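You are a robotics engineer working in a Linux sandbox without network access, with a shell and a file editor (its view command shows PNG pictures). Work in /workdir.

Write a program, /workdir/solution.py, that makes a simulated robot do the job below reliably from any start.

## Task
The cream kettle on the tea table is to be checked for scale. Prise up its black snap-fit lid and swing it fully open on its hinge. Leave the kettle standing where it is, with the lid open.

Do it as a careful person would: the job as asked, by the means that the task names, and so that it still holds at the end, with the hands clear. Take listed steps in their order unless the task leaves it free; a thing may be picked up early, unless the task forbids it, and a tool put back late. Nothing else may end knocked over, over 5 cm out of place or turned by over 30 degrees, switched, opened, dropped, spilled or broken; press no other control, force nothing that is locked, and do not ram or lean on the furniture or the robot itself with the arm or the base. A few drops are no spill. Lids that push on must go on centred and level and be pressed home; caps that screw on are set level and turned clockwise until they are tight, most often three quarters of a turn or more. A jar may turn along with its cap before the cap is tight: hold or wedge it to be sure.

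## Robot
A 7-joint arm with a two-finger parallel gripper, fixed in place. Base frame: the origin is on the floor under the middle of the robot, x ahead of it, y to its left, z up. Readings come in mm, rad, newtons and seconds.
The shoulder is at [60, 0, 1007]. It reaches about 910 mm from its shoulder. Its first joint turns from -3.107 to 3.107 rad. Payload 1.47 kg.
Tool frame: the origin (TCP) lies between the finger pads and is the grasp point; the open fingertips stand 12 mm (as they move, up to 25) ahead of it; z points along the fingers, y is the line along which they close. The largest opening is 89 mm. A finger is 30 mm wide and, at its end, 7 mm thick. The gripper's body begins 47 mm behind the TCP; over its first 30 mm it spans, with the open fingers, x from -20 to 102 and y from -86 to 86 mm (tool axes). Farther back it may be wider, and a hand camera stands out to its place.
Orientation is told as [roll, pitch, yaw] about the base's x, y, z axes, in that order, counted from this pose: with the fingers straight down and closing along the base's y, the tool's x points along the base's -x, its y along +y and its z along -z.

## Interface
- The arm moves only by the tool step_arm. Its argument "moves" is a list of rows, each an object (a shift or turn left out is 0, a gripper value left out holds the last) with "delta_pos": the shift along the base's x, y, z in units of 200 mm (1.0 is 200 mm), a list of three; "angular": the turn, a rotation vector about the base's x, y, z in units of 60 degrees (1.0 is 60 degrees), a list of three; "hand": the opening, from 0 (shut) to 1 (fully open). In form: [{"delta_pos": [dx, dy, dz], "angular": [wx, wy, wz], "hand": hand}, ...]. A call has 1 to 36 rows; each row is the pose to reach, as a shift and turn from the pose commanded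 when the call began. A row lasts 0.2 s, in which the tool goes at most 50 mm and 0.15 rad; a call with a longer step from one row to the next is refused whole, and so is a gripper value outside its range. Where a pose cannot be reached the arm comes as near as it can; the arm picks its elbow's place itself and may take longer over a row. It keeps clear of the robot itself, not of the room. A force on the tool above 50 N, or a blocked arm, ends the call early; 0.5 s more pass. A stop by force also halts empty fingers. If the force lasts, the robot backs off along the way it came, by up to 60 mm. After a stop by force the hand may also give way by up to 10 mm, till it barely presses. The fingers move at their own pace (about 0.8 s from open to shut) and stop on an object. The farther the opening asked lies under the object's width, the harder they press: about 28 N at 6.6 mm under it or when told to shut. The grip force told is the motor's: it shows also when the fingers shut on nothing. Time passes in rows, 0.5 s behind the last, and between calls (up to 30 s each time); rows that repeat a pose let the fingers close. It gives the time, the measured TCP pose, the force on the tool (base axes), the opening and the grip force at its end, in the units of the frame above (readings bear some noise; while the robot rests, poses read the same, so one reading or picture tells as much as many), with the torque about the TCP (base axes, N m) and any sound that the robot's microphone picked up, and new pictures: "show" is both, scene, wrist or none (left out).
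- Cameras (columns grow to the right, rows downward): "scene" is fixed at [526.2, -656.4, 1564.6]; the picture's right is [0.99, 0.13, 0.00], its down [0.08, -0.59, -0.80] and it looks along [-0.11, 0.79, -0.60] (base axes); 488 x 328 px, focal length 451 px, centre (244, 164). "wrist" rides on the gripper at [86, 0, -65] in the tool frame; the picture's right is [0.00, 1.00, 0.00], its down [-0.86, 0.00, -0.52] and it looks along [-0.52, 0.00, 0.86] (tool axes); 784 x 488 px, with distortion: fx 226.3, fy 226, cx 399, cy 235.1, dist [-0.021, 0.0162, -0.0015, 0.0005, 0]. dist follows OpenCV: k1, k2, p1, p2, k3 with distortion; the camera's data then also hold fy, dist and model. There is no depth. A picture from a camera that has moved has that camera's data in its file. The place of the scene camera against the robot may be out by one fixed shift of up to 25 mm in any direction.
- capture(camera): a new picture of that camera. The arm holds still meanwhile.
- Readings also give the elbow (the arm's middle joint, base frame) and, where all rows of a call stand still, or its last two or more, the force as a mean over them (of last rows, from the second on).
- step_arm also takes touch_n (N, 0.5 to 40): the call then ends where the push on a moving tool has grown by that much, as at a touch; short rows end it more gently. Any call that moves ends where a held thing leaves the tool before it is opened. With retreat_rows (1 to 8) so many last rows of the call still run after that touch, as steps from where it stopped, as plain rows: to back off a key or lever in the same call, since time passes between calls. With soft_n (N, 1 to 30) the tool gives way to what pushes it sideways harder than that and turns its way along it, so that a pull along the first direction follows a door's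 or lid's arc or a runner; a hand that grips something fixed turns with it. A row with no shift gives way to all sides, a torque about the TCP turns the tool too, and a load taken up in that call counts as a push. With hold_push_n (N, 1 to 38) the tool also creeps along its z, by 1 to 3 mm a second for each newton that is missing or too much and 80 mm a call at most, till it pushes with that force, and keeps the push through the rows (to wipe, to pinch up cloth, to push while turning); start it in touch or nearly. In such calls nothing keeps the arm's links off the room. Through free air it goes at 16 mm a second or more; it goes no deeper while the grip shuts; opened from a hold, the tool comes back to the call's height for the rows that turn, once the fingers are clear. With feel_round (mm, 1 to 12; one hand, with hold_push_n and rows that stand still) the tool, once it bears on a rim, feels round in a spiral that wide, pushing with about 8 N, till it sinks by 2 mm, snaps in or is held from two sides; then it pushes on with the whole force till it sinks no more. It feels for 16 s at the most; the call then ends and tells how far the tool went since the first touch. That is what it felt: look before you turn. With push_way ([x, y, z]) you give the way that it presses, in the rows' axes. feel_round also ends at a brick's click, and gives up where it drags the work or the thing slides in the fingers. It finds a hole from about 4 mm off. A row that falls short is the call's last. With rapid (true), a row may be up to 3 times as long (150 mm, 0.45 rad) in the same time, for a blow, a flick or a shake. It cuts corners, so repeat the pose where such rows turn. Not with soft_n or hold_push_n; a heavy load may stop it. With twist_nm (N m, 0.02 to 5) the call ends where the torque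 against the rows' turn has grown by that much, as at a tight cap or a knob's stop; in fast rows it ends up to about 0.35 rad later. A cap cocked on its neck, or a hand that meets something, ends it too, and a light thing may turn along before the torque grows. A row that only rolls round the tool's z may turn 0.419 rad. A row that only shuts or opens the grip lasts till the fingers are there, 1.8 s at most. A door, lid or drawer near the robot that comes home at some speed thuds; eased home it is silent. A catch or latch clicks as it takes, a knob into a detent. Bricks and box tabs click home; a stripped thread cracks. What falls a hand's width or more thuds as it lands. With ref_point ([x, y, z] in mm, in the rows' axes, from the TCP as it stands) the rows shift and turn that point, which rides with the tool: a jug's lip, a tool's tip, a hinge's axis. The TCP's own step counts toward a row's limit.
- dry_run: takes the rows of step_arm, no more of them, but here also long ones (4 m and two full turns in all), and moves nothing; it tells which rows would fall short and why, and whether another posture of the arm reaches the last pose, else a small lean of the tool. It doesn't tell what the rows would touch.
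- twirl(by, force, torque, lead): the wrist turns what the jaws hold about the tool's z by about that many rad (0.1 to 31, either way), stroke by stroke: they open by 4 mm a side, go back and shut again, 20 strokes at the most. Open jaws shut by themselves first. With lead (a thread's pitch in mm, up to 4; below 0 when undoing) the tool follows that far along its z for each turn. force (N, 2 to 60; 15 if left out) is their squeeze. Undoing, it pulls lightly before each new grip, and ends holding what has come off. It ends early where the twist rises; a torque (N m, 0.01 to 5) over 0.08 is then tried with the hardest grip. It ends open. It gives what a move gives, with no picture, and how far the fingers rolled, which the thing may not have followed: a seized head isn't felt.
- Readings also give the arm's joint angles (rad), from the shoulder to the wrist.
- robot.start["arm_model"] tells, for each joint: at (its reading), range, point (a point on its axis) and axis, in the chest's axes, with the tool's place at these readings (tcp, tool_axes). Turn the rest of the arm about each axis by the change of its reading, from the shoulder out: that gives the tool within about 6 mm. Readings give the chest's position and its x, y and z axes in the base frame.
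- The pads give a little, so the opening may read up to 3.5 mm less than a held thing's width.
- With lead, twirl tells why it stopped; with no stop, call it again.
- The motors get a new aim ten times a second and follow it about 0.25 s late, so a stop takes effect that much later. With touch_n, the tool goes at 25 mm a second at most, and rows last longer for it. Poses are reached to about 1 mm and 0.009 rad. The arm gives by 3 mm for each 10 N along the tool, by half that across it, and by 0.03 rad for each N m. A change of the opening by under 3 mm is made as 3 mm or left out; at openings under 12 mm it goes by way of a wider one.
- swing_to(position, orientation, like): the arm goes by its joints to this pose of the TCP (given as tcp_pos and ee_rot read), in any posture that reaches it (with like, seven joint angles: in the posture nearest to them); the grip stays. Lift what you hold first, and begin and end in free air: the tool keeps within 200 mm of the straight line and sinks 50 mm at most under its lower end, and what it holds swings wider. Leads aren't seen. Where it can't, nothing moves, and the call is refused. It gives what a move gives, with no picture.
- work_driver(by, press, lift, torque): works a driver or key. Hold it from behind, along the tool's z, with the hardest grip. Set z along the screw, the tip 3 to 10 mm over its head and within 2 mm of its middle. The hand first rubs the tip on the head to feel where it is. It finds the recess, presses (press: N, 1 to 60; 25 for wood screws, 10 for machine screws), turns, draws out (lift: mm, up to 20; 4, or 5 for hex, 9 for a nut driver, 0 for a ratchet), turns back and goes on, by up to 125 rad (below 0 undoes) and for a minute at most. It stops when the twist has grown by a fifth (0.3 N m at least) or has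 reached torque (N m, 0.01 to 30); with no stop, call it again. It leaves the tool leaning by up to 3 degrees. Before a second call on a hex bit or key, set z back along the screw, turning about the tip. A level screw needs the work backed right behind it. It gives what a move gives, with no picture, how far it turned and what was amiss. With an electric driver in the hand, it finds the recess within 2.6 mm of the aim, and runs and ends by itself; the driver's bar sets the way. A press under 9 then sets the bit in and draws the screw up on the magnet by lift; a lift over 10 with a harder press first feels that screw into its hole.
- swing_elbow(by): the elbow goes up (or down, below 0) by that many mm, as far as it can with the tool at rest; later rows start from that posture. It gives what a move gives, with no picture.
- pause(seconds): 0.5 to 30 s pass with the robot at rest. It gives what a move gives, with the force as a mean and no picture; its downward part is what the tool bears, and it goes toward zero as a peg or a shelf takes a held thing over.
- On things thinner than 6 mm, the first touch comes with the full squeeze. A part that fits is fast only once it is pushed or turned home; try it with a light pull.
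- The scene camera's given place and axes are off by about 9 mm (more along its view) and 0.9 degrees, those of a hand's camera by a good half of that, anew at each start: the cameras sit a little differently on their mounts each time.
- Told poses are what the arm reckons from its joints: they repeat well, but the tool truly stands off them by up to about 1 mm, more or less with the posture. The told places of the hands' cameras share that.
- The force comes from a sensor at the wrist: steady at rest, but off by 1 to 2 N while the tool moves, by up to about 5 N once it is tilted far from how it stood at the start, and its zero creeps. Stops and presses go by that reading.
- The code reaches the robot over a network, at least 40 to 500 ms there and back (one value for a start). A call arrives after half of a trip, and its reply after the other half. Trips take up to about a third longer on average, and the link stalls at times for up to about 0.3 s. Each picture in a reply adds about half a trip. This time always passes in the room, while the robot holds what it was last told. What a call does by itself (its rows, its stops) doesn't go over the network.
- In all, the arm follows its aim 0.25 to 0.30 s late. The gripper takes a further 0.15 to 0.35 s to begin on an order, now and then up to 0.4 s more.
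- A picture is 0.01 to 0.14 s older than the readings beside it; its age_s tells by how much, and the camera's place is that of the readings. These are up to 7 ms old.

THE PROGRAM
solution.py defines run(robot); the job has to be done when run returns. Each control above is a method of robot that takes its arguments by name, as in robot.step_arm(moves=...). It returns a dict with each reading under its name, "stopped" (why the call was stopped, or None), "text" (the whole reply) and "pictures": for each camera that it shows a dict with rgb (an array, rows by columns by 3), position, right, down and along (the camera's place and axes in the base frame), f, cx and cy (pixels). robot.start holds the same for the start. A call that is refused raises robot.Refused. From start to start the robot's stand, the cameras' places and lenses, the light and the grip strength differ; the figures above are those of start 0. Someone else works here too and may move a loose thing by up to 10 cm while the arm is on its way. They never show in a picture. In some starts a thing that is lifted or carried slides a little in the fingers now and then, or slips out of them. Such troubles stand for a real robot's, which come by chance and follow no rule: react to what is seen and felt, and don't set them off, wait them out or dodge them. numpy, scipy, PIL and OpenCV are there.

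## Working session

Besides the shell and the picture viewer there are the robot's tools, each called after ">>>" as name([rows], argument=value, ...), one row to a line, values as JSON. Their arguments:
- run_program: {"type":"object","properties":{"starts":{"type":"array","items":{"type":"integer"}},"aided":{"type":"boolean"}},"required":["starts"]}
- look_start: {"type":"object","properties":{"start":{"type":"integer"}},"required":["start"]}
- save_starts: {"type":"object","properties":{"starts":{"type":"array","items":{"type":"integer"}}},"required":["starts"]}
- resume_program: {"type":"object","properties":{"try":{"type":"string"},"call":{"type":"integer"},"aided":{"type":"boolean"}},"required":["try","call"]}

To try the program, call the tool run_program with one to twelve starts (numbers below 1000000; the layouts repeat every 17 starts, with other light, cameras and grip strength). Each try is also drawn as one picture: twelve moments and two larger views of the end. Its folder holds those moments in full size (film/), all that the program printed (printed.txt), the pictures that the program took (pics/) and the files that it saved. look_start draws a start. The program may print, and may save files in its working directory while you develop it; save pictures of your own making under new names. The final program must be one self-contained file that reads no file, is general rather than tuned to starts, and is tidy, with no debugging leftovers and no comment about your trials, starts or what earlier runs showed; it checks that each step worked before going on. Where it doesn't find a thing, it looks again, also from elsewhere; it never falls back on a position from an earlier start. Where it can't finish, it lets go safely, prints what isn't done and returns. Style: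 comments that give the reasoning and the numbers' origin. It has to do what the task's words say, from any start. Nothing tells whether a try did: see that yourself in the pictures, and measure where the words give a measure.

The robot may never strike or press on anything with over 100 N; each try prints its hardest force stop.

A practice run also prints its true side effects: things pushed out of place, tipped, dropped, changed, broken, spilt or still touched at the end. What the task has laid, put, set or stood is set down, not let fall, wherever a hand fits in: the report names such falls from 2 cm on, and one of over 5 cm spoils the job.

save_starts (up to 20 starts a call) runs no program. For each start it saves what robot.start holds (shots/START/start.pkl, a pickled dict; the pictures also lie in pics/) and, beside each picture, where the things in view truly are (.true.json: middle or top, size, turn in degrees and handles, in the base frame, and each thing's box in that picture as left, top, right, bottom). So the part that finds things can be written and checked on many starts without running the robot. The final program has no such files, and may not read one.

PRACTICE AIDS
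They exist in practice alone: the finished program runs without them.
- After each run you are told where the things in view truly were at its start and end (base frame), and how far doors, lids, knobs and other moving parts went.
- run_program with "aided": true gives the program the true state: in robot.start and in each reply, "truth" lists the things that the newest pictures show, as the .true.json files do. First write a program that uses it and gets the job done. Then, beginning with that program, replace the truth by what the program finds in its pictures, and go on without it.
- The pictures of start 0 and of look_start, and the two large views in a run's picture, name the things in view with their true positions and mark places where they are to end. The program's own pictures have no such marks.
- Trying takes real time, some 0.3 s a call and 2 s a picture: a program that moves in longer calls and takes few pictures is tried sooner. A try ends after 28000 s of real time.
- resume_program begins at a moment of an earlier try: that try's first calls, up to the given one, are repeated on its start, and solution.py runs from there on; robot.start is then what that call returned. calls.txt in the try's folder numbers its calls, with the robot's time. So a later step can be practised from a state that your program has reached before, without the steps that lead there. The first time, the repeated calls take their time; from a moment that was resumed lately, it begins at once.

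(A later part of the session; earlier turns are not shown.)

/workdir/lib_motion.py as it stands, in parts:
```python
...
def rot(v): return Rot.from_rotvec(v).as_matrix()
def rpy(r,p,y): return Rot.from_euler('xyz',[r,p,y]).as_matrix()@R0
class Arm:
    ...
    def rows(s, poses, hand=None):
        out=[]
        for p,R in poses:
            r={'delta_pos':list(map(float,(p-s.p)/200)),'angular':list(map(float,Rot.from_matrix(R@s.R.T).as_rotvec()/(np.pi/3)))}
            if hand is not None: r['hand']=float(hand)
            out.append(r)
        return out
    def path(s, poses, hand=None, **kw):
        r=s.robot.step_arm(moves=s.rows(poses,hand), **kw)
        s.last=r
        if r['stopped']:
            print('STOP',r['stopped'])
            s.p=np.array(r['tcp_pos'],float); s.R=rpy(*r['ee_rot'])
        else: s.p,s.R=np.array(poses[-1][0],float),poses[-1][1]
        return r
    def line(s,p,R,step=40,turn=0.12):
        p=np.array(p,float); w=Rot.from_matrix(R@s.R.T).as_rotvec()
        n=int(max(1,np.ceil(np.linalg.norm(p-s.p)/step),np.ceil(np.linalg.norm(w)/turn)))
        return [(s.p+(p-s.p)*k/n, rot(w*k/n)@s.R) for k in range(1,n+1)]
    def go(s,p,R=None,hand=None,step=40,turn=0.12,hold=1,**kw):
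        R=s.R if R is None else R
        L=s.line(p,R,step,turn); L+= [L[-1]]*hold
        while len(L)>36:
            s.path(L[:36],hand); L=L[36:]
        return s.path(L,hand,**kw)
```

View /workdir/runs/003_start0/film.png

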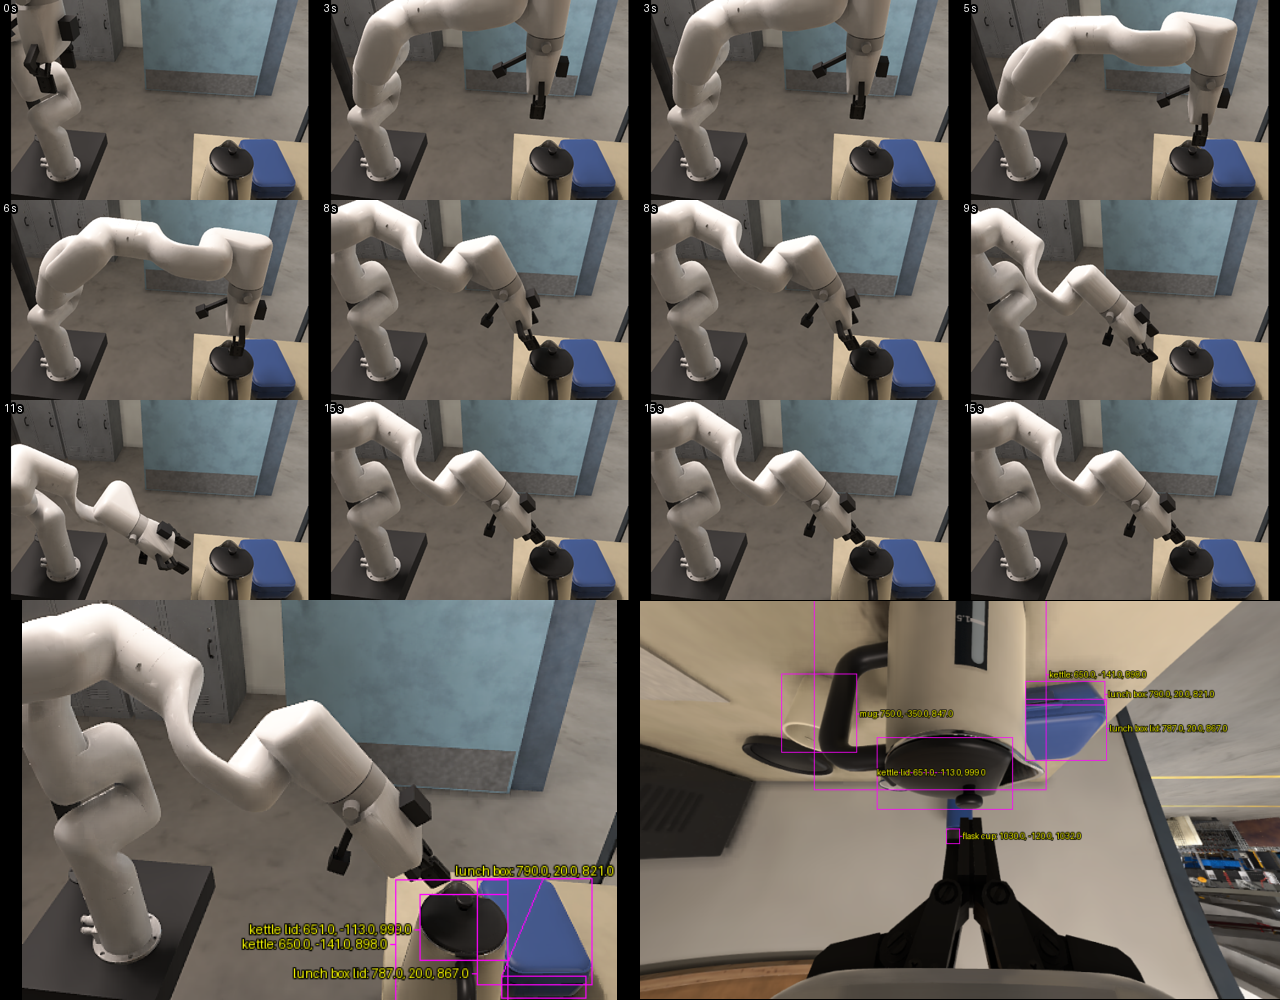

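```bash
cd /workdir; python3 -c "
import cv2,numpy as np
I=[cv2.imread(f'runs/003_start0/pics/00{i}_wrist.png') for i in (1,2,3,4,5,6)]
cv2.imwrite('v/a.png',np.vstack([np.hstack(I[i*2:i*2+2]) for i in range(3)]))
"
```

```text
(no output)
```

View /workdir/v/a.png

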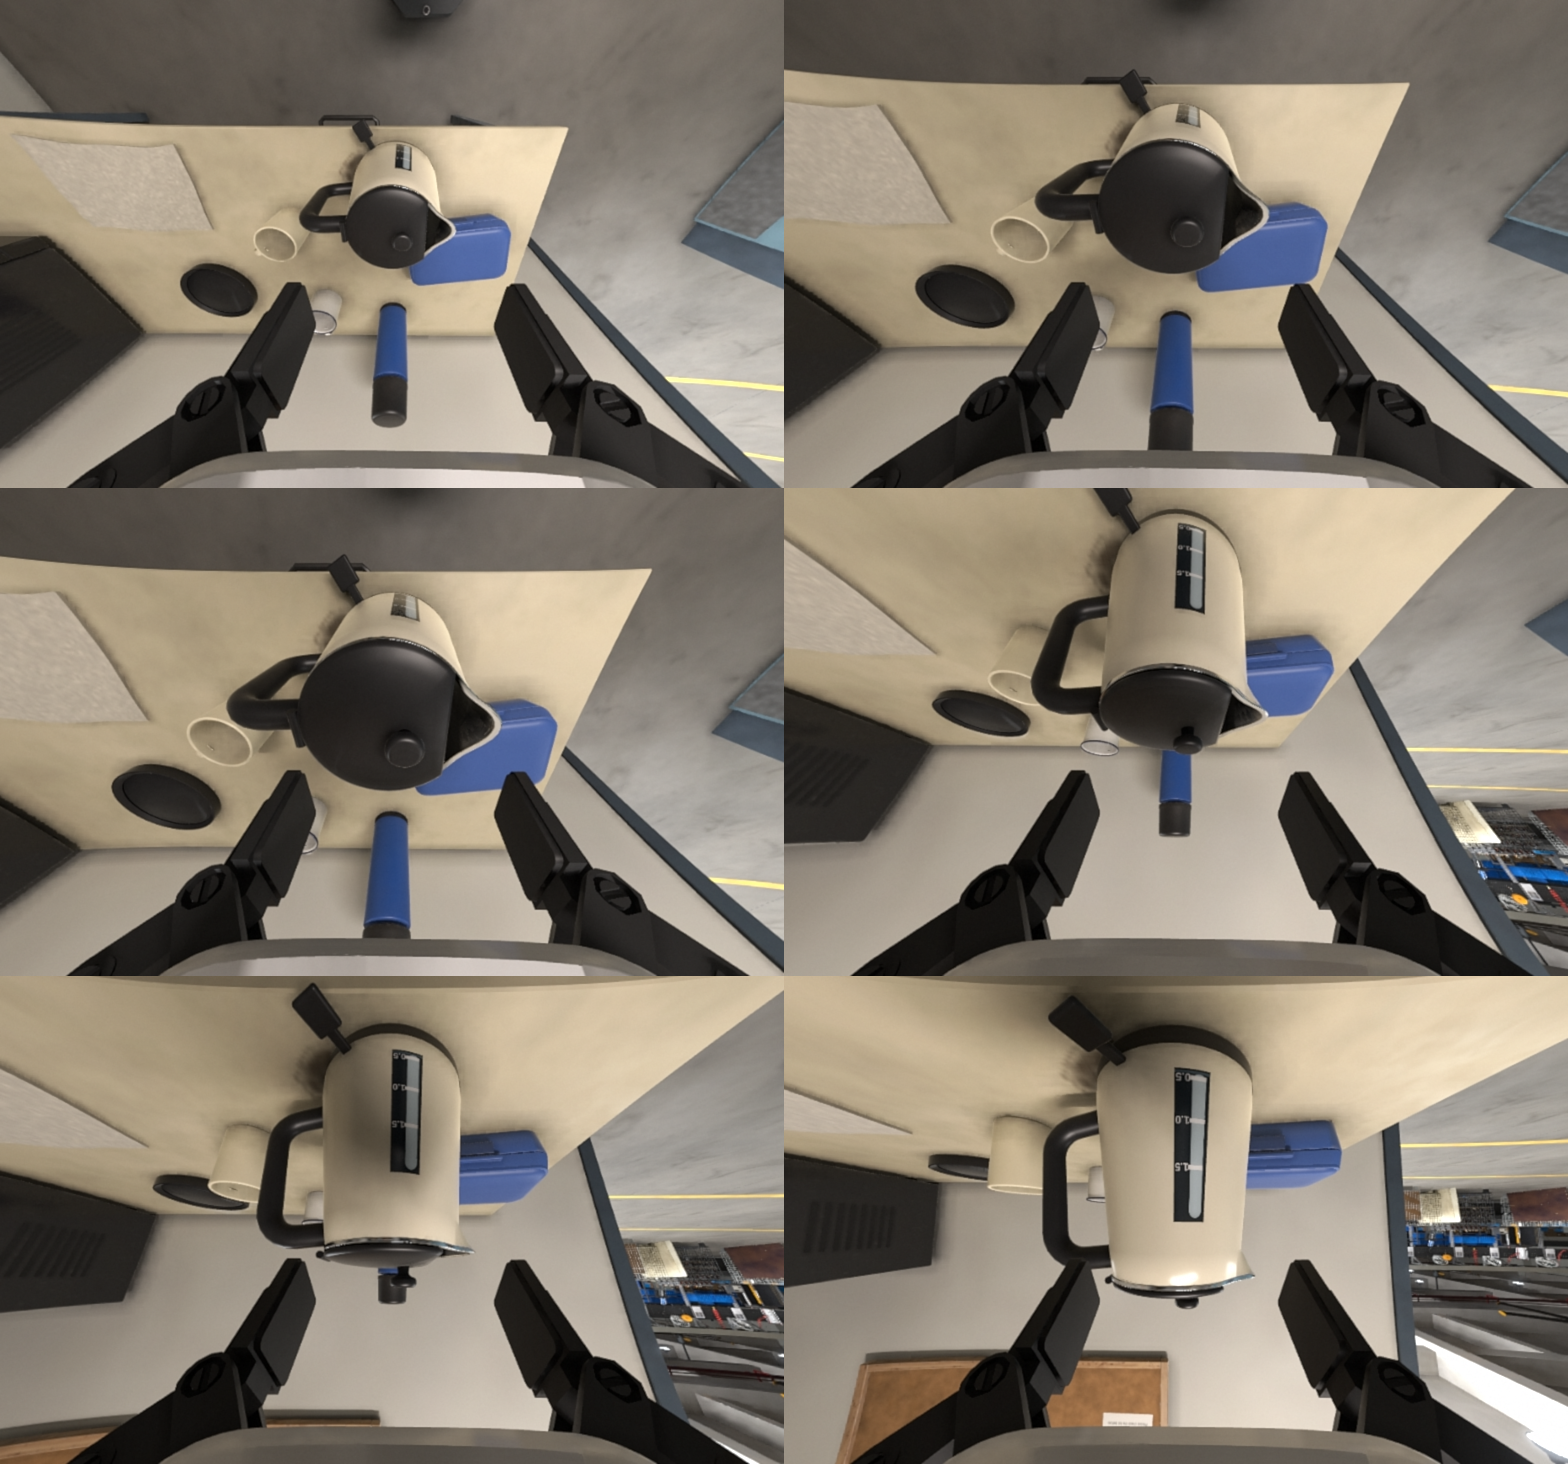

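```bash
cd /workdir; cat > cam.py <<'EOF'
import numpy as np, cv2
def project(c,P):
    P=np.atleast_2d(P)-np.array(c['position'])
    x=P@np.array(c['right']);y=P@np.array(c['down']);z=P@np.array(c['along'])
    x=x/z;y=y/z
    if 'dist' in c:
        k1,k2,p1,p2,k3=c['dist'];r2=x*x+y*y;g=1+k1*r2+k2*r2**2+k3*r2**3
        x,y=x*g+2*p1*x*y+p2*(r2+2*x*x),y*g+p1*(r2+2*y*y)+2*p2*x*y
    return np.stack([c['f']*x+c['cx'],c.get('fy',c['f'])*y+c['cy']],-1)
def ortho(c,o,u,v,nu,nv,s):
    U,V=np.meshgrid((np.arange(nu)-nu/2)*s,(np.arange(nv)-nv/2)*s)
    P=np.array(o)+U.reshape(-1,1)*np.array(u)+V.reshape(-1,1)*np.array(v)
    q=project(c,P).reshape(nv,nu,2).astype(np.float32)
    return cv2.remap(c['rgb'],q[...,0],q[...,1],cv2.INTER_CUBIC)
def grid(im,s,step=10):
    im=im.copy();h,w=im.shape[:2];o=im.copy()
    for k in range(-40,41):
        x=int(round(w/2+k*step/s));y=int(round(h/2+k*step/s))
        col=(255,0,0) if k==0 else (0,255,0) if k%5==0 else (0,160,255)
        cv2.line(o,(x,0),(x,h),col,1);cv2.line(o,(0,y),(w,y),col,1)
    return cv2.addWeighted(im,.75,o,.25,0)
def gam(im,g=0.55): return (255*(im/255.)**g).astype(np.uint8)
EOF
python3 -c "
from cam import *
import pickle
S=pickle.load(open('runs/003_start0/shots.pkl','rb'))
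c=[s['pictures']['wrist'] for s in S]
A=grid(gam(ortho(c[4],[650,-113,999],[0,1,0],[0,0,-1],1400,500,0.16)),0.16)
B=grid(gam(ortho(c[2],[650,-113,999],[0,1,0],[1,0,0],1400,900,0.16)),0.16)
print(c[4]['position'])
cv2.imwrite('v/a.png',np.vstack([A,B])[...,::-1])
"
```

```text
[ 430.3  -97.3 1025.6]
```

View /workdir/v/a.png

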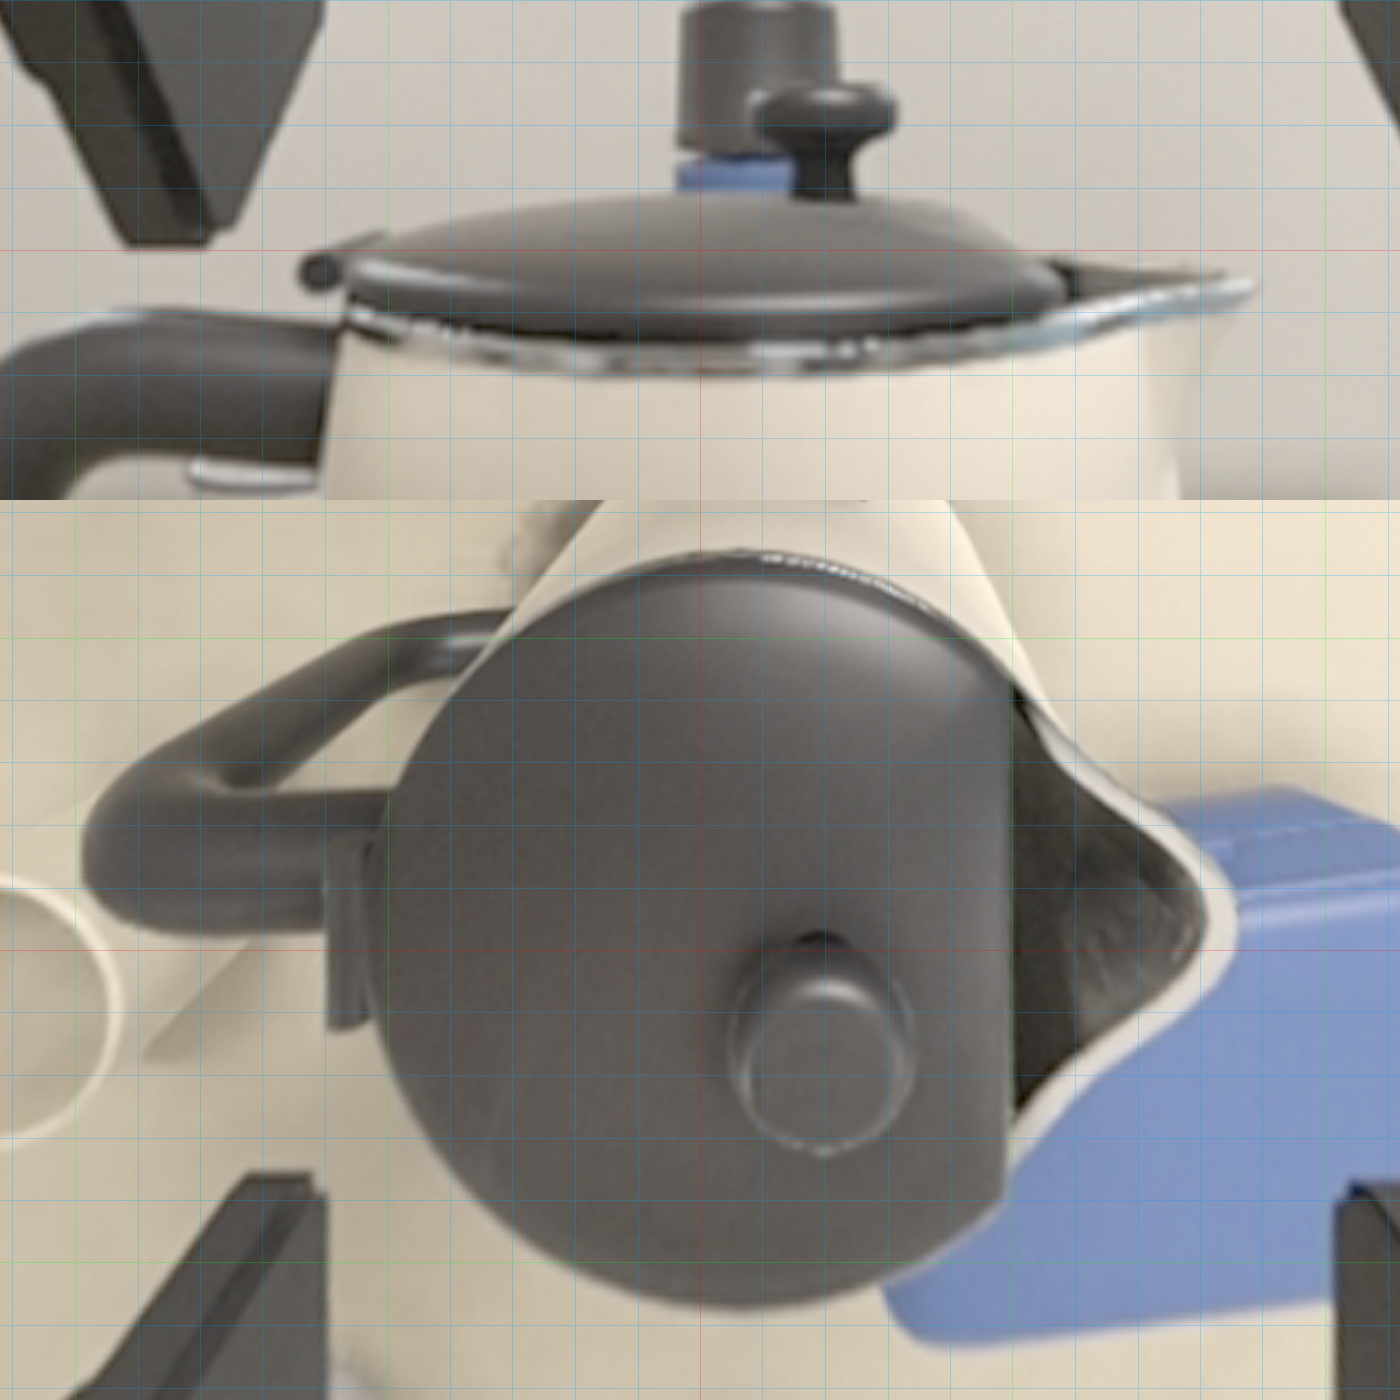

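```bash
cd /workdir; cat > exp2.py <<'EOF'
def lidnow(r):
    t=[x for x in r.get('truth',[]) if x['name']=='kettle lid']
    return (t[0]['now'],t[0]['pivot']) if t else None
def rep(tag,r):
    print(tag,r['time'],r['tcp_pos'],r['ee_rot'],'F',r['force'],'M',r['moment'],'w',r['gripper_width'],r['gripper_force'],lidnow(r),r['stopped'],[l for l in r['text'].split('\n') if 'sound' in l or 'heard' in l])
def run(robot):
    a=Arm(robot)
    t=[x for x in robot.start['truth'] if x['name']=='kettle lid'][0]
    k=np.array(t['handles'][0],float)
    R=rpy(0,-0.6,0)
    r=a.go(k+[-80,0,130],R,hand=0.55,show='wrist');rep('above',r)
    t=[x for x in r['truth'] if x['name']=='kettle lid'][0]
    k=np.array(t['handles'][0],float); piv=np.array(t['pivot'],float); ax=np.array(t['axis'],float)
    p=k-R@np.array([4,0,17.])
    poses=[(p,R)]+[(piv+rot(ax*th)@(p-piv),rot(ax*th)@R) for th in np.radians(np.arange(5,86,5))]
    d=robot.dry_run(moves=a.rows(poses)); print(d)
    r=a.go(p-R[:,2]*30,R,show='wrist');rep('pre',r)
    r=a.go(p,R,step=10,touch_n=5,show='both');rep('at',r)
    r=a.path([(a.p,a.R)]*3,hand=0.0,show='both');rep('grip',r)
    for i,deg in enumerate([1,2,3,4,5,6,8,10,13,16,20,25,30,35,40,45,50,55,60,65,70,74,78,80,82,84]):
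        th=np.radians(deg)
        q=(piv+rot(ax*th)@(p-piv),rot(ax*th)@R)
        r=a.path([q,q,q],show='wrist' if i%3==0 or deg>78 else None) if (i%3==0 or deg>78) else a.path([q,q,q])
        rep(deg,r)
    r=a.path([(a.p,a.R)]*3,hand=0.5,show='both');rep('open',r)
    r=a.go(a.p-a.R[:,2]*60,show='both');rep('back',r)
    r=robot.pause(seconds=5)
    r=a.go(a.p+[0,0,80],show='both');rep('up',r)
    r=a.go(k+[-60,0,160],rpy(0,0,0),show='both');rep('look',r)
EOF
cat lib_motion.py exp2.py > solution.py
```

```text
(no output)
```

>>> run_program(starts=[0], aided=true)

```text
start 0: the program ran to its end; ended at 54 s after 36 calls; force stops 0; side effects: none; picture: runs/004_start0/film.png
truly, at the start (base frame, mm): kettle lid middle [651.0, -113.0, 999.0], turned to -0.0 degrees (shut 0.0, open 82.0)
truly, at the end (base frame, mm): kettle lid middle [651.0, -164.0, 1056.0], turned to 82.0 degrees (shut 0.0, open 82.0); kettle middle [650.0, -142.0, 898.0], turned -89.0 degrees; kettle switch middle [554.0, -167.0, 822.0], turned to 0.0 degrees (shut 0.0, open 14.0); lunch box lid middle [787.0, 20.0, 867.0], turned to -0.0 degrees (shut 0.0, open 105.0); lunch box middle [790.0, 20.0, 821.0], turned -82.0 degrees; mug middle [750.0, -350.0, 847.0], turned -60.0 degrees
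truly, parts that move: kettle lid turns from 0 (shut) to 82 (open) degrees: -0 at the start, -0 to 82 on the way, 82 at the end; kettle switch turns from 0 (shut) to 14 (open) degrees: -0 at the start, -0 to -0 on the way, 0 at the end; lunch box lid turns from 0 (shut) to 105 (open) degrees: -0 at the start, -0 to -0 on the way, -0 at the end
073.9] [0.703, -0.48, -0.368] F [-1.1, -0.5, -2.9] M [0.03, 0.0, 0.06] w 23.7 28.1 (35.2, [650.0, -171.0, 999.0]) None []
40 26.7 [643.4, -139.5, 1076.6] [0.794, -0.445, -0.412] F [-2.4, 0.6, -3.0] M [0.11, 0.01, 0.01] w 23.7 27.9 (40.3, [650.0, -171.0, 999.0]) None []
45 27.9 [643.5, -146.4, 1079.3] [0.88, -0.408, -0.445] F [-0.7, 0.2, -3.7] M [0.09, -0.03, 0.07] w 24.1 27.7 (45.2, [650.0, -171.0, 999.0]) None []
50 29.2 [643.5, -153.8, 1081.3] [0.967, -0.37, -0.482] F [-1.5, 0.0, -2.4] M [0.03, 0.04, 0.06] w 24.1 27.8 (50.4, [650.0, -171.0, 999.0]) None []
55 30.4 [643.6, -160.9, 1082.4] [1.045, -0.328, -0.506] F [-1.8, 0.7, -3.0] M [0.09, -0.04, 0.04] w 24.1 28.3 (55.3, [650.0, -171.0, 999.0]) None []
60 31.6 [643.2, -168.3, 1083.1] [1.124, -0.285, -0.531] F [-2.3, 0.7, -3.3] M [0.09, 0.02, 0.02] w 24.1 28.0 (60.3, [650.0, -171.0, 999.0]) None []
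65 32.9 [643.6, -175.8, 1083.0] [1.199, -0.241, -0.548] F [-1.2, -0.1, -4.0] M [-0.03, -0.07, 0.04] w 24.1 28.1 (65.1, [650.0, -171.0, 999.0]) None []
70 34.1 [643.6, -183.5, 1082.1] [1.276, -0.195, -0.567] F [-0.6, -0.6, -5.1] M [-0.11, -0.03, 0.03] w 24.1 28.6 (70.2, [650.0, -172.0, 999.0]) None []
74 35.3 [643.8, -189.4, 1081.1] [1.335, -0.157, -0.578] F [-0.5, 0.0, -4.6] M [-0.1, 0.01, -0.01] w 24.1 28.8 (74.2, [650.0, -172.0, 999.0]) None []
78 36.6 [643.7, -194.7, 1079.7] [1.389, -0.121, -0.585] F [-1.8, -0.2, -3.1] M [-0.07, 0.04, 0.04] w 24.1 27.6 (77.9, [650.0, -172.0, 999.0]) None []
80 37.8 [643.6, -197.6, 1079.0] [1.42, -0.101, -0.59] F [-0.4, 0.2, -4.3] M [-0.05, 0.11, -0.01] w 24.1 28.1 (79.9, [650.0, -172.0, 999.0]) None []
82 39.1 [643.7, -200.5, 1077.8] [1.45, -0.081, -0.593] F [-0.3, -0.4, -4.4] M [-0.16, -0.04, 0.01] w 24.1 27.7 (82.0, [650.0, -172.0, 999.0]) None []
84 40.3 [643.6, -202.2, 1077.3] [1.48, -0.065, -0.593] F [0.2, 2.6, -2.9] M [-0.08, 0.12, -0.03] w 24.1 28.0 (82.0, [650.0, -173.0, 999.0]) None []
open 42.1 [643.7, -203.4, 1077.7] [1.487, -0.059, -0.595] F [0.1, 0.0, -0.3] M [0.03, -0.02, 0.0] w 44.5 0.0 (82.0, [650.0, -172.0, 999.0]) None []
back 43.4 [609.6, -252.8, 1083.1] [1.485, -0.059, -0.597] F [-0.1, 0.1, -0.3] M [0.04, -0.03, -0.01] w 44.5 0.1 (82.0, [650.0, -172.0, 999.0]) None []
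up 50.3 [609.4, -252.0, 1163.6] [1.485, -0.061, -0.597] F [0.1, 0.0, -0.1] M [0.02, -0.01, 0.01] w 44.5 0.0 (82.0, [650.0, -172.0, 999.0]) None []
look 54.2 [589.7, -97.1, 1182.5] [0.0, -0.004, -0.004] F [-0.1, 0.0, -0.1] M [0.0, -0.02, 0.0] w 44.5 0.1 (82.0, [650.0, -172.0, 999.0]) None []
```

```bash
cd /workdir; head -22 runs/004_start0/printed.txt; cat runs/004_start0/calls.txt | head -20; ls runs/004_start0/pics | grep png
```

```text
above 2.6 [570.1, -96.5, 1151.9] [-0.004, -0.597, 0.0] F [0.2, 0.1, 0.0] M [-0.01, 0.01, -0.02] w 48.8 0.0 (-0.0, [650.0, -172.0, 999.0]) None []
{'stopped': None, 'text': 'every row is in reach', 'every row is in reach': '', 'truth': [{'name': 'kettle lid', 'centre': [651.0, -113.0, 999.0], 'handles': [[650.0, -97.0, 1022.0]], 'moves': 'turns', 'axis': [1.0, 0.0, 0.0], 'pivot': [650.0, -172.0, 999.0], 'now': -0.0, 'shut_open': [0.0, 82.0]}, {'name': 'kettle', 'centre': [650.0, -141.0, 898.0], 'size': [219.0, 156.0, 196.0], 'yaw': -90.0, 'tilt': 0, 'foot_top_z': [800.0, 996.0], 'handles': [[650.0, -235.0, 913.0]]}, {'name': 'kettle switch', 'centre': [553.0, -165.0, 822.0], 'handles': [[549.0, -168.0, 826.0]], 'moves': 'turns', 'axis': [0.5, -0.87, 0.0], 'pivot': [587.0, -146.0, 822.0], 'now': -0.0, 'shut_open': [0.0, 14.0]}, {'name': 'lunch box lid', 'centre': [787.0, 20.0, 867.0], 'handles': [[719.0, 10.0, 850.0]], 'moves': 'turns', 'axis': [-0.14, 0.99, 0.0], 'pivot': [860.0, 30.0, 844.0], 'now': -0.0, 'shut_open': [0.0, 105.0]}, {'name': 'lunch box', 'centre': [790.0, 20.0, 821.0], 'size': [210.0, 138.0, 43.0], 'yaw': -82.0, 'tilt': 0, 'foot_top_z': [800.0, 843.0]}, {'name': 'mug', 'centre': [750.0, -350.0, 847.0], 'size': [116.0, 78.0, 95.0], 'yaw': -60.0, 'tilt': 0, 'foot_top_z': [800.0, 895.0], 'handles': [[777.0, -396.0, 855.0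]]}], 'pictures': {}}
pre 4.2 [626.3, -96.7, 1062.6] [-0.002, -0.601, 0.0] F [0.1, 0.0, 0.2] M [0.01, 0.03, -0.01] w 48.8 0.1 (-0.0, [650.0, -172.0, 999.0]) None []
at 6.2 [643.6, -96.6, 1037.7] [-0.002, -0.601, 0.0] F [0.0, 0.1, 0.2] M [0.0, 0.02, -0.01] w 48.8 0.1 (-0.0, [650.0, -172.0, 999.0]) None []
grip 8.1 [643.5, -96.9, 1038.2] [-0.002, -0.601, 0.0] F [0.4, -0.8, 0.3] M [0.0, 0.01, 0.04] w 24.1 27.8 (-0.0, [650.0, -171.0, 999.0]) None []
1 9.4 [643.4, -97.3, 1038.8] [0.012, -0.597, -0.009] F [0.1, -0.4, -1.1] M [-0.18, 0.03, -0.01] w 24.1 29.1 (0.4, [650.0, -171.0, 999.0]) None []
2 10.7 [643.4, -98.5, 1041.9] [0.038, -0.602, -0.023] F [-0.7, 0.0, 1.0] M [-0.12, 0.05, -0.01] w 23.7 28.1 (3.0, [650.0, -171.0, 999.0]) None []
3 11.9 [643.5, -98.9, 1042.6] [0.052, -0.602, -0.03] F [0.6, -0.7, 2.0] M [-0.22, -0.02, -0.01] w 23.7 28.0 (3.6, [650.0, -171.0, 999.0]) None []
4 13.1 [643.4, -100.0, 1044.2] [0.08, -0.599, -0.043] F [0.7, -0.9, 2.2] M [-0.23, -0.03, 0.01] w 23.7 28.0 (4.8, [650.0, -171.0, 999.0]) None []
5 14.4 [643.3, -100.8, 1045.1] [0.097, -0.597, -0.054] F [1.0, -0.9, 2.2] M [-0.24, -0.04, -0.01] w 23.7 28.0 (5.6, [650.0, -171.0, 999.0]) None []
6 15.6 [643.2, -101.5, 1046.6] [0.119, -0.595, -0.067] F [0.5, -0.8, 1.9] M [-0.22, -0.05, -0.02] w 23.7 28.2 (6.6, [650.0, -171.0, 999.0]) None []
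8 16.9 [643.2, -103.0, 1048.7] [0.164, -0.597, -0.089] F [0.5, -0.5, 1.1] M [-0.15, -0.02, 0.0] w 23.7 27.9 (8.5, [650.0, -171.0, 999.0]) None []
10 18.1 [643.5, -104.7, 1051.2] [0.206, -0.59, -0.112] F [0.0, -0.7, 0.9] M [-0.14, -0.01, 0.0] w 23.7 28.0 (10.5, [650.0, -171.0, 999.0]) None []
13 19.3 [643.4, -108.0, 1054.2] [0.267, -0.585, -0.145] F [0.4, -0.2, 0.9] M [-0.12, 0.01, 0.0] w 23.7 27.8 (13.4, [650.0, -171.0, 999.0]) None []
16 20.5 [643.4, -110.7, 1057.4] [0.33, -0.573, -0.18] F [0.2, 0.1, 0.4] M [-0.06, -0.03, 0.03] w 23.7 27.7 (16.4, [650.0, -171.0, 999.0]) None []
20 21.8 [643.6, -114.7, 1061.1] [0.408, -0.56, -0.223] F [-0.3, -0.3, -0.1] M [-0.06, 0.05, 0.0] w 23.7 27.8 (20.1, [650.0, -171.0, 999.0]) None []
25 23.0 [643.5, -120.7, 1066.1] [0.515, -0.538, -0.276] F [-1.7, -0.2, -0.5] M [-0.02, 0.0, 0.07] w 23.7 28.2 (25.4, [650.0, -171.0, 999.0]) None []
30 24.2 [643.8, -126.6, 1070.3] [0.611, -0.51, -0.325] F [-0.3, -1.4, -2.2] M [-0.02, -0.01, 0.05] w 23.7 28.4 (30.3, [650.0, -171.0, 999.0]) None []
35 25.5 [643.7, -133.1, 1073.9] [0.703, -0.48, -0.368] F [-1.1, -0.5, -2.9] M [0.03, 0.0, 0.06] w 23.7 28.1 (35.2, [650.0, -171.0, 999.0]) None []
40 26.7 [643.4, -139.5, 1076.6] [0.794, -0.445, -0.412] F [-2.4, 0.6, -3.0] M [0.11, 0.01, 0.01] w 23.7 27.9 (40.3, [650.0, -171.0, 999.0]) None []
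45 27.9 [643.5, -146.4, 1079.3] [0.88, -0.408, -0.445] F [-0.7, 0.2, -3.7] M [0.09, -0.03, 0.07] w 24.1 27.7 (45.2, [650.0, -171.0, 999.0]) None []
50 29.2 [643.5, -153.8, 1081.3] [0.967, -0.37, -0.482] F [-1.5, 0.0, -2.4] M [0.03, 0.04, 0.06] w 24.1 27.8 (50.4, [650.0, -171.0, 999.0]) None []
1 2.6 s step_arm
2 2.8 s dry_run
3 4.2 s step_arm
4 6.2 s step_arm
5 8.1 s step_arm
6 9.4 s step_arm
7 10.7 s step_arm
8 11.9 s step_arm
9 13.1 s step_arm
10 14.4 s step_arm
11 15.6 s step_arm
12 16.9 s step_arm
13 18.1 s step_arm
14 19.3 s step_arm
15 20.5 s step_arm
16 21.8 s step_arm
17 23.0 s step_arm
18 24.2 s step_arm
19 25.5 s step_arm
20 26.7 s step_arm
000_scene.png
000_wrist.png
001_wrist.png
003_wrist.png
004_scene.png
004_wrist.png
005_scene.png
005_wrist.png
006_wrist.png
009_wrist.png
013_wrist.png
017_wrist.png
020_wrist.png
024_wrist.png
027_wrist.png
031_wrist.png
033_wrist.png
035_wrist.png
036_wrist.png
037_scene.png
037_wrist.png
038_scene.png
038_wrist.png
041_scene.png
041_wrist.png
042_scene.png
042_wrist.png
```

View /workdir/runs/004_start0/film.png

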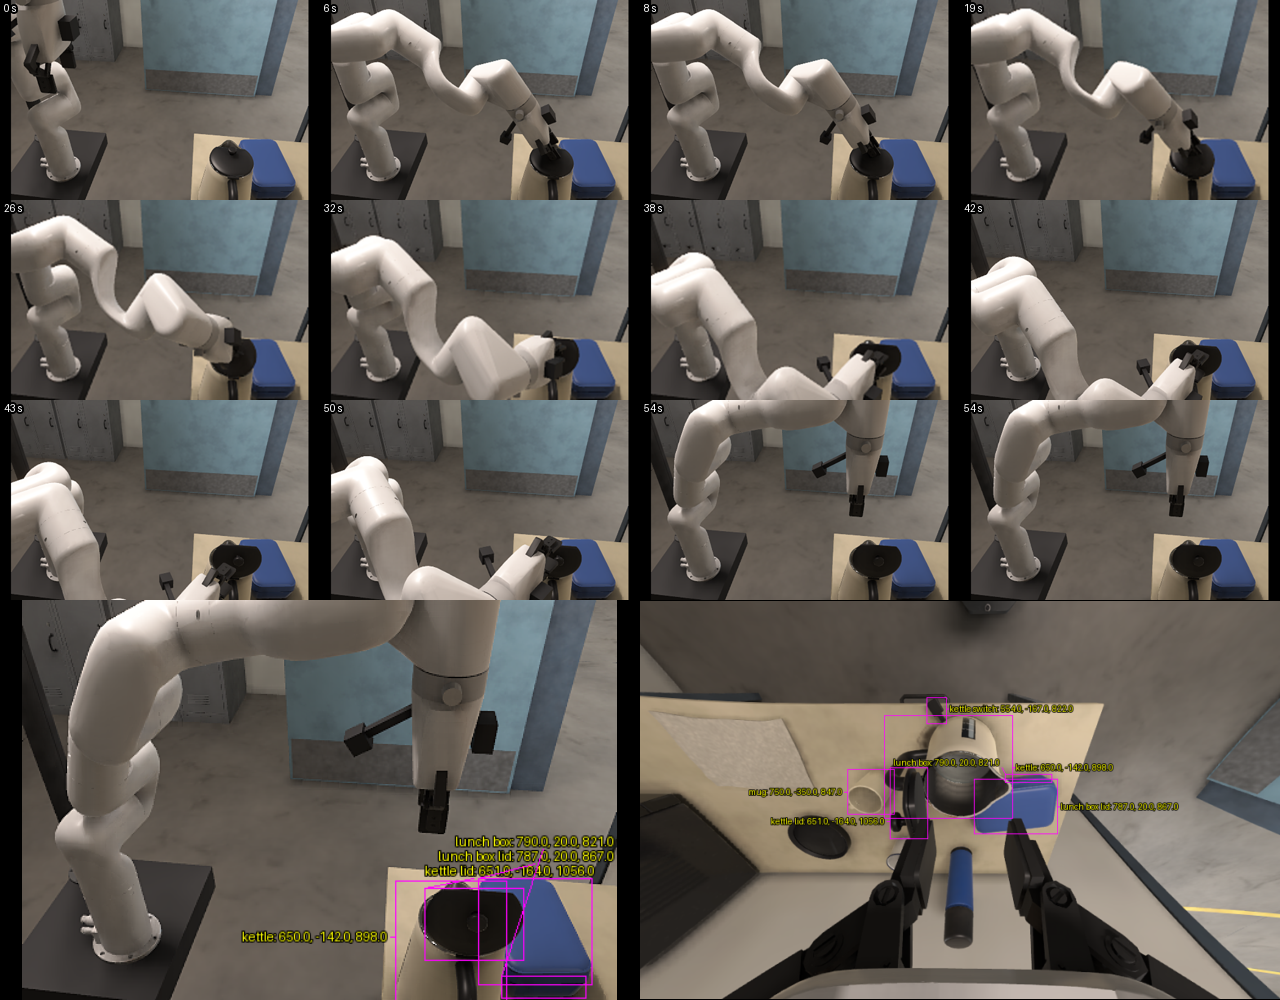

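```bash
cd /workdir; cat > exp3.py <<'EOF'
def lidnow(r):
    t=[x for x in r.get('truth',[]) if x['name']=='kettle lid']
    return (t[0]['now'],t[0]['pivot']) if t else None
def rep(tag,r):
    print(tag,r['time'],r['tcp_pos'],'F',r['force'],'M',r['moment'],'w',r['gripper_width'],r['gripper_force'],lidnow(r),r['stopped'],[l for l in r['text'].split('\n') if 'sound' in l or 'heard' in l])
def run(robot):
    a=Arm(robot); shots=[]
    t=[x for x in robot.start['truth'] if x['name']=='kettle lid'][0]
    k=np.array(t['handles'][0],float)
    R=rpy(0,-0.6,0)
    r=a.go(k+[-80,0,130],R,hand=0.55,show='wrist');rep('above',r)
    t=[x for x in r['truth'] if x['name']=='kettle lid'][0]
    k=np.array(t['handles'][0],float); piv=np.array(t['pivot'],float); ax=np.array(t['axis'],float)
    p=k-R@np.array([4,0,17.])
    def at(deg):
        th=np.radians(deg); return (piv+rot(ax*th)@(p-piv),rot(ax*th)@R)
    for goal in (8,25,45,60,70,76):
        now=lidnow(r)[0]
        q=at(now)
        r=a.go(q[0]-q[1][:,2]*30,q[1],hand=0.5)
        r=a.go(*q,step=10,touch_n=5);rep('at',r)
        r=a.path([(a.p,a.R)]*3,hand=0.0);rep('grip',r)
        L=[at(d) for d in np.linspace(now,goal,int(abs(goal-now)/3)+2)[1:]]
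        r=a.path(L+[L[-1]]*2);rep(goal,r)
        r=a.path([(a.p,a.R)]*3,hand=1.0);rep('open',r)
        r=a.go(a.p-a.R[:,2]*50,show='wrist');rep('back',r);shots.append(r)
        r=a.go(a.p+[0,0,60]);
        r=a.go(k+[-70,-40,140],R,show='wrist');rep('look',r);shots.append(r)
    pickle.dump(shots,open('shots.pkl','wb'))
EOF
cat lib_motion.py exp3.py > solution.py
```

```text
(no output)
```

>>> run_program(starts=[1], aided=true)

```text
start 1: the program crashed; ended at 84 s after 45 calls; force stops 0; side effects: kettle lid is still touched; picture: runs/005_start1/film.png
truly, at the start (base frame, mm): kettle lid middle [651.0, -213.0, 999.0], turned to -0.0 degrees (shut 0.0, open 82.0)
truly, at the end (base frame, mm): kettle lid middle [662.0, -197.0, 999.0], turned to -0.0 degrees (shut 0.0, open 82.0); kettle middle [651.0, -223.0, 898.0], turned -112.0 degrees; lunch box lid middle [788.0, -80.0, 867.0], turned to -0.0 degrees (shut 0.0, open 105.0); lunch box middle [790.0, -80.0, 822.0], turned -82.0 degrees; mug middle [750.0, -450.0, 847.0], turned -60.0 degrees; flask cup middle [1030.0, -220.0, 1032.0], turned -90.0 degrees; vacuum flask middle [1030.0, -220.0, 926.0], turned -90.0 degrees
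truly, parts that move: kettle lid turns from 0 (shut) to 82 (open) degrees: -0 at the start, -0 to 46.8 on the way, -0 at the end; kettle switch turns from 0 (shut) to 14 (open) degrees: -0 at the start, -0 to -0 on the way, 0 at the end; lunch box lid turns from 0 (shut) to 105 (open) degrees: -0 at the start, -0 to -0 on the way, -0 at the end
0.0, -0.14, -0.08] w 0.0 20.6 (2.9, [644.0, -259.0, 999.0]) stopped in row 8: the held thing left the tool; the commanded pose is now the measured one []
open 56.8 [647.6, -215.3, 1059.5] F [-0.9, 0.4, 0.0] M [-0.02, -0.1, -0.07] w 88.7 0.1 (2.9, [644.0, -259.0, 999.0]) None []
back 58.1 [619.0, -231.1, 1097.7] F [-1.1, 0.8, 0.1] M [-0.08, -0.1, -0.11] w 88.7 0.1 (2.9, [644.0, -259.0, 999.0]) None []
look 61.1 [579.9, -236.8, 1162.5] F [-0.4, 0.4, 0.1] M [-0.04, -0.04, -0.03] w 88.7 0.1 (2.9, [644.0, -259.0, 999.0]) None []
at 65.3 [643.9, -198.9, 1042.1] F [-0.8, 0.2, 0.2] M [-0.01, -0.08, -0.01] w 43.9 0.0 (2.9, [644.0, -259.0, 999.0]) None []
grip 67.0 [644.3, -195.7, 1045.9] F [-0.7, 5.3, 5.2] M [0.03, -0.06, -0.03] w 22.0 28.4 (2.6, [644.0, -265.0, 999.0]) None []
70 71.1 [642.7, -248.5, 1083.4] F [-4.4, 3.1, 3.6] M [-0.03, -0.31, -0.08] w 21.2 28.0 (46.8, [649.0, -264.0, 1000.0]) None []
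open 73.6 [642.7, -248.4, 1082.9] F [-2.0, 0.4, 0.2] M [-0.03, -0.16, -0.22] w 88.7 0.0 (2.9, [645.0, -258.0, 999.0]) None []
back 74.5 [641.2, -249.2, 1084.0] F [-1.8, 0.5, 0.2] M [-0.03, -0.15, -0.21] w 88.7 0.0 (2.9, [645.0, -258.0, 999.0]) None []
look 78.6 [605.7, -163.8, 1093.8] F [0.0, 0.1, 0.2] M [0.02, 0.02, 0.0] w 88.7 0.1 (2.9, [645.0, -258.0, 999.0]) None []
STOP stopped in row 2: the force on the tool changed by as much as was asked; the commanded pose now lies on the row's line, as far along as the tool got
at 81.4 [646.3, -128.8, 1020.9] F [-1.1, 1.6, 4.7] M [-0.09, 0.08, -0.05] w 44.8 0.2 (-0.0, [640.0, -250.0, 999.0]) stopped in row 2: the force on the tool changed by as much as was asked; the commanded pose now lies on the row's line, as far along as the tool got []
grip 83.5 [646.8, -127.9, 1024.6] F [0.3, 2.0, 9.0] M [-0.03, 0.04, 0.02] w 0.0 20.2 (-0.0, [640.0, -250.0, 999.0]) None []
Traceback (most recent call last):
  File "solution.py", line 58, in run
    r=a.path(L+[L[-1]]*2);rep(goal,r)
  File "solution.py", line 18, in path
    r=s.robot.step_arm(moves=s.rows(poses,hand), **kw)
Refused: row 1 steps farther than a row can; nothing moved
```

```bash
cd /workdir; cut -c1-260 runs/005_start1/printed.txt | head -50; cat runs/005_start1/calls.txt | head -50
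```

```text
above 2.2 [569.9, -196.8, 1152.4] F [-1.0, 0.1, 0.2] M [0.0, -0.1, 0.0] w 48.8 0.1 (-0.0, [650.0, -272.0, 999.0]) None []
at 5.9 [643.7, -197.4, 1038.0] F [-0.2, 0.2, 0.2] M [0.0, 0.0, -0.01] w 44.8 0.2 (-0.0, [650.0, -272.0, 999.0]) None []
grip 7.8 [643.7, -197.2, 1038.0] F [-0.4, 0.6, 0.1] M [0.0, -0.02, -0.03] w 23.6 28.3 (0.0, [650.0, -271.0, 999.0]) None []
8 9.5 [643.7, -203.5, 1048.5] F [-0.8, 0.3, 0.9] M [-0.11, -0.16, -0.02] w 23.6 27.7 (8.4, [650.0, -271.0, 999.0]) None []
open 11.6 [643.7, -203.2, 1048.1] F [-0.8, 0.1, 0.3] M [-0.01, -0.09, -0.02] w 88.4 0.0 (2.9, [650.0, -271.0, 999.0]) None []
back 12.9 [615.3, -208.9, 1089.6] F [-0.7, 0.2, 0.4] M [-0.02, -0.05, -0.03] w 88.4 0.1 (2.9, [650.0, -271.0, 999.0]) None []
look 15.7 [579.9, -237.4, 1162.5] F [-0.4, 0.6, 0.5] M [-0.06, -0.02, -0.04] w 88.4 0.1 (2.9, [650.0, -271.0, 999.0]) None []
at 20.0 [643.4, -199.3, 1042.4] F [-0.5, 0.3, 0.5] M [-0.03, -0.02, -0.02] w 44.5 0.2 (2.9, [650.0, -271.0, 999.0]) None []
grip 22.4 [643.3, -199.2, 1042.3] F [-0.5, 0.5, 0.6] M [0.01, -0.01, -0.03] w 23.9 27.9 (2.9, [650.0, -271.0, 999.0]) None []
25 25.1 [643.1, -220.9, 1066.2] F [-1.9, -1.0, -2.0] M [-0.01, -0.08, -0.14] w 23.9 27.5 (24.8, [650.0, -271.0, 999.0]) None []
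open 27.4 [643.7, -220.5, 1067.1] F [-1.5, 0.3, 0.2] M [-0.02, -0.16, -0.09] w 88.7 0.0 (2.9, [650.0, -271.0, 999.0]) None []
back 28.7 [614.9, -238.4, 1104.0] F [-1.3, -0.2, 0.2] M [0.04, -0.12, -0.05] w 88.7 0.1 (2.9, [650.0, -271.0, 999.0]) None []
look 31.8 [580.1, -237.4, 1162.1] F [-0.4, 0.2, 0.3] M [0.0, 0.0, -0.01] w 88.7 0.1 (2.9, [650.0, -271.0, 999.0]) None []
at 35.4 [643.3, -199.2, 1042.5] F [-0.4, 0.2, 0.6] M [-0.02, -0.01, -0.01] w 43.9 0.0 (2.9, [650.0, -271.0, 999.0]) None []
grip 37.1 [643.1, -199.4, 1042.4] F [-0.2, -0.2, 0.6] M [-0.03, 0.02, -0.03] w 23.9 28.1 (2.8, [650.0, -271.0, 999.0]) None []
45 41.2 [643.0, -246.4, 1079.5] F [-4.3, -0.2, -2.3] M [-0.01, -0.11, -0.17] w 23.9 28.2 (44.7, [649.0, -271.0, 999.0]) None []
open 43.3 [644.1, -246.4, 1080.5] F [-2.0, 0.3, 0.1] M [-0.01, -0.16, -0.21] w 88.7 0.0 (2.9, [649.0, -271.0, 999.0]) None []
back 44.4 [629.8, -259.4, 1094.7] F [-1.8, 0.2, -0.1] M [0.01, -0.17, -0.18] w 88.7 0.1 (2.9, [649.0, -271.0, 999.0]) None []
look 47.6 [594.5, -219.1, 1092.8] F [-0.3, -0.3, 0.4] M [0.05, -0.01, 0.04] w 88.7 0.1 (2.9, [649.0, -271.0, 999.0]) None []
STOP stopped in row 2: the force on the tool changed by as much as was asked; the commanded pose now lies on the row's line, as far along as the tool got
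at 50.4 [631.2, -194.8, 1030.0] F [-5.3, -0.8, 8.3] M [-0.02, 0.1, -0.07] w 46.4 2.1 (-0.0, [647.0, -269.0, 999.0]) stopped in row 2: the force on the tool changed by as much as was asked; the commanded pose now lies on the row's line, as far along as the tool
grip 52.5 [629.7, -194.2, 1035.7] F [-9.5, 2.9, 14.4] M [-0.06, 0.08, -0.12] w 23.2 27.4 (-0.0, [648.0, -269.0, 999.0]) None []
STOP stopped in row 8: the held thing left the tool; the commanded pose is now the measured one
60 54.5 [647.4, -215.2, 1059.6] F [-1.2, 0.2, 0.1] M [0.0, -0.14, -0.08] w 0.0 20.6 (2.9, [644.0, -259.0, 999.0]) stopped in row 8: the held thing left the tool; the commanded pose is now the measured one []
open 56.8 [647.6, -215.3, 1059.5] F [-0.9, 0.4, 0.0] M [-0.02, -0.1, -0.07] w 88.7 0.1 (2.9, [644.0, -259.0, 999.0]) None []
back 58.1 [619.0, -231.1, 1097.7] F [-1.1, 0.8, 0.1] M [-0.08, -0.1, -0.11] w 88.7 0.1 (2.9, [644.0, -259.0, 999.0]) None []
look 61.1 [579.9, -236.8, 1162.5] F [-0.4, 0.4, 0.1] M [-0.04, -0.04, -0.03] w 88.7 0.1 (2.9, [644.0, -259.0, 999.0]) None []
at 65.3 [643.9, -198.9, 1042.1] F [-0.8, 0.2, 0.2] M [-0.01, -0.08, -0.01] w 43.9 0.0 (2.9, [644.0, -259.0, 999.0]) None []
grip 67.0 [644.3, -195.7, 1045.9] F [-0.7, 5.3, 5.2] M [0.03, -0.06, -0.03] w 22.0 28.4 (2.6, [644.0, -265.0, 999.0]) None []
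70 71.1 [642.7, -248.5, 1083.4] F [-4.4, 3.1, 3.6] M [-0.03, -0.31, -0.08] w 21.2 28.0 (46.8, [649.0, -264.0, 1000.0]) None []
open 73.6 [642.7, -248.4, 1082.9] F [-2.0, 0.4, 0.2] M [-0.03, -0.16, -0.22] w 88.7 0.0 (2.9, [645.0, -258.0, 999.0]) None []
back 74.5 [641.2, -249.2, 1084.0] F [-1.8, 0.5, 0.2] M [-0.03, -0.15, -0.21] w 88.7 0.0 (2.9, [645.0, -258.0, 999.0]) None []
look 78.6 [605.7, -163.8, 1093.8] F [0.0, 0.1, 0.2] M [0.02, 0.02, 0.0] w 88.7 0.1 (2.9, [645.0, -258.0, 999.0]) None []
STOP stopped in row 2: the force on the tool changed by as much as was asked; the commanded pose now lies on the row's line, as far along as the tool got
at 81.4 [646.3, -128.8, 1020.9] F [-1.1, 1.6, 4.7] M [-0.09, 0.08, -0.05] w 44.8 0.2 (-0.0, [640.0, -250.0, 999.0]) stopped in row 2: the force on the tool changed by as much as was asked; the commanded pose now lies on the row's line, as far along as the tool
grip 83.5 [646.8, -127.9, 1024.6] F [0.3, 2.0, 9.0] M [-0.03, 0.04, 0.02] w 0.0 20.2 (-0.0, [640.0, -250.0, 999.0]) None []
Traceback (most recent call last):
  File "solution.py", line 58, in run
    r=a.path(L+[L[-1]]*2);rep(goal,r)
  File "solution.py", line 18, in path
    r=s.robot.step_arm(moves=s.rows(poses,hand), **kw)
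1 2.2 s step_arm
2 3.8 s step_arm
3 5.9 s step_arm
4 7.8 s step_arm
5 9.5 s step_arm
6 11.6 s step_arm
7 12.9 s step_arm
8 14.3 s step_arm
9 15.7 s step_arm
10 17.9 s step_arm
11 20.0 s step_arm
12 22.4 s step_arm
13 25.1 s step_arm
14 27.4 s step_arm
15 28.7 s step_arm
16 30.1 s step_arm
17 31.8 s step_arm
18 33.3 s step_arm
19 35.4 s step_arm
20 37.1 s step_arm
21 41.2 s step_arm
22 43.3 s step_arm
23 44.4 s step_arm
24 45.4 s step_arm
25 47.6 s step_arm
26 49.2 s step_arm
27 50.4 s step_arm
28 52.5 s step_arm
29 54.5 s step_arm
30 56.8 s step_arm
31 58.1 s step_arm
32 59.4 s step_arm
33 61.1 s step_arm
34 63.2 s step_arm
35 65.3 s step_arm
36 67.0 s step_arm
37 71.1 s step_arm
38 73.6 s step_arm
39 74.5 s step_arm
40 75.5 s step_arm
41 78.6 s step_arm
42 80.2 s step_arm
43 81.4 s step_arm
44 83.5 s step_arm
```

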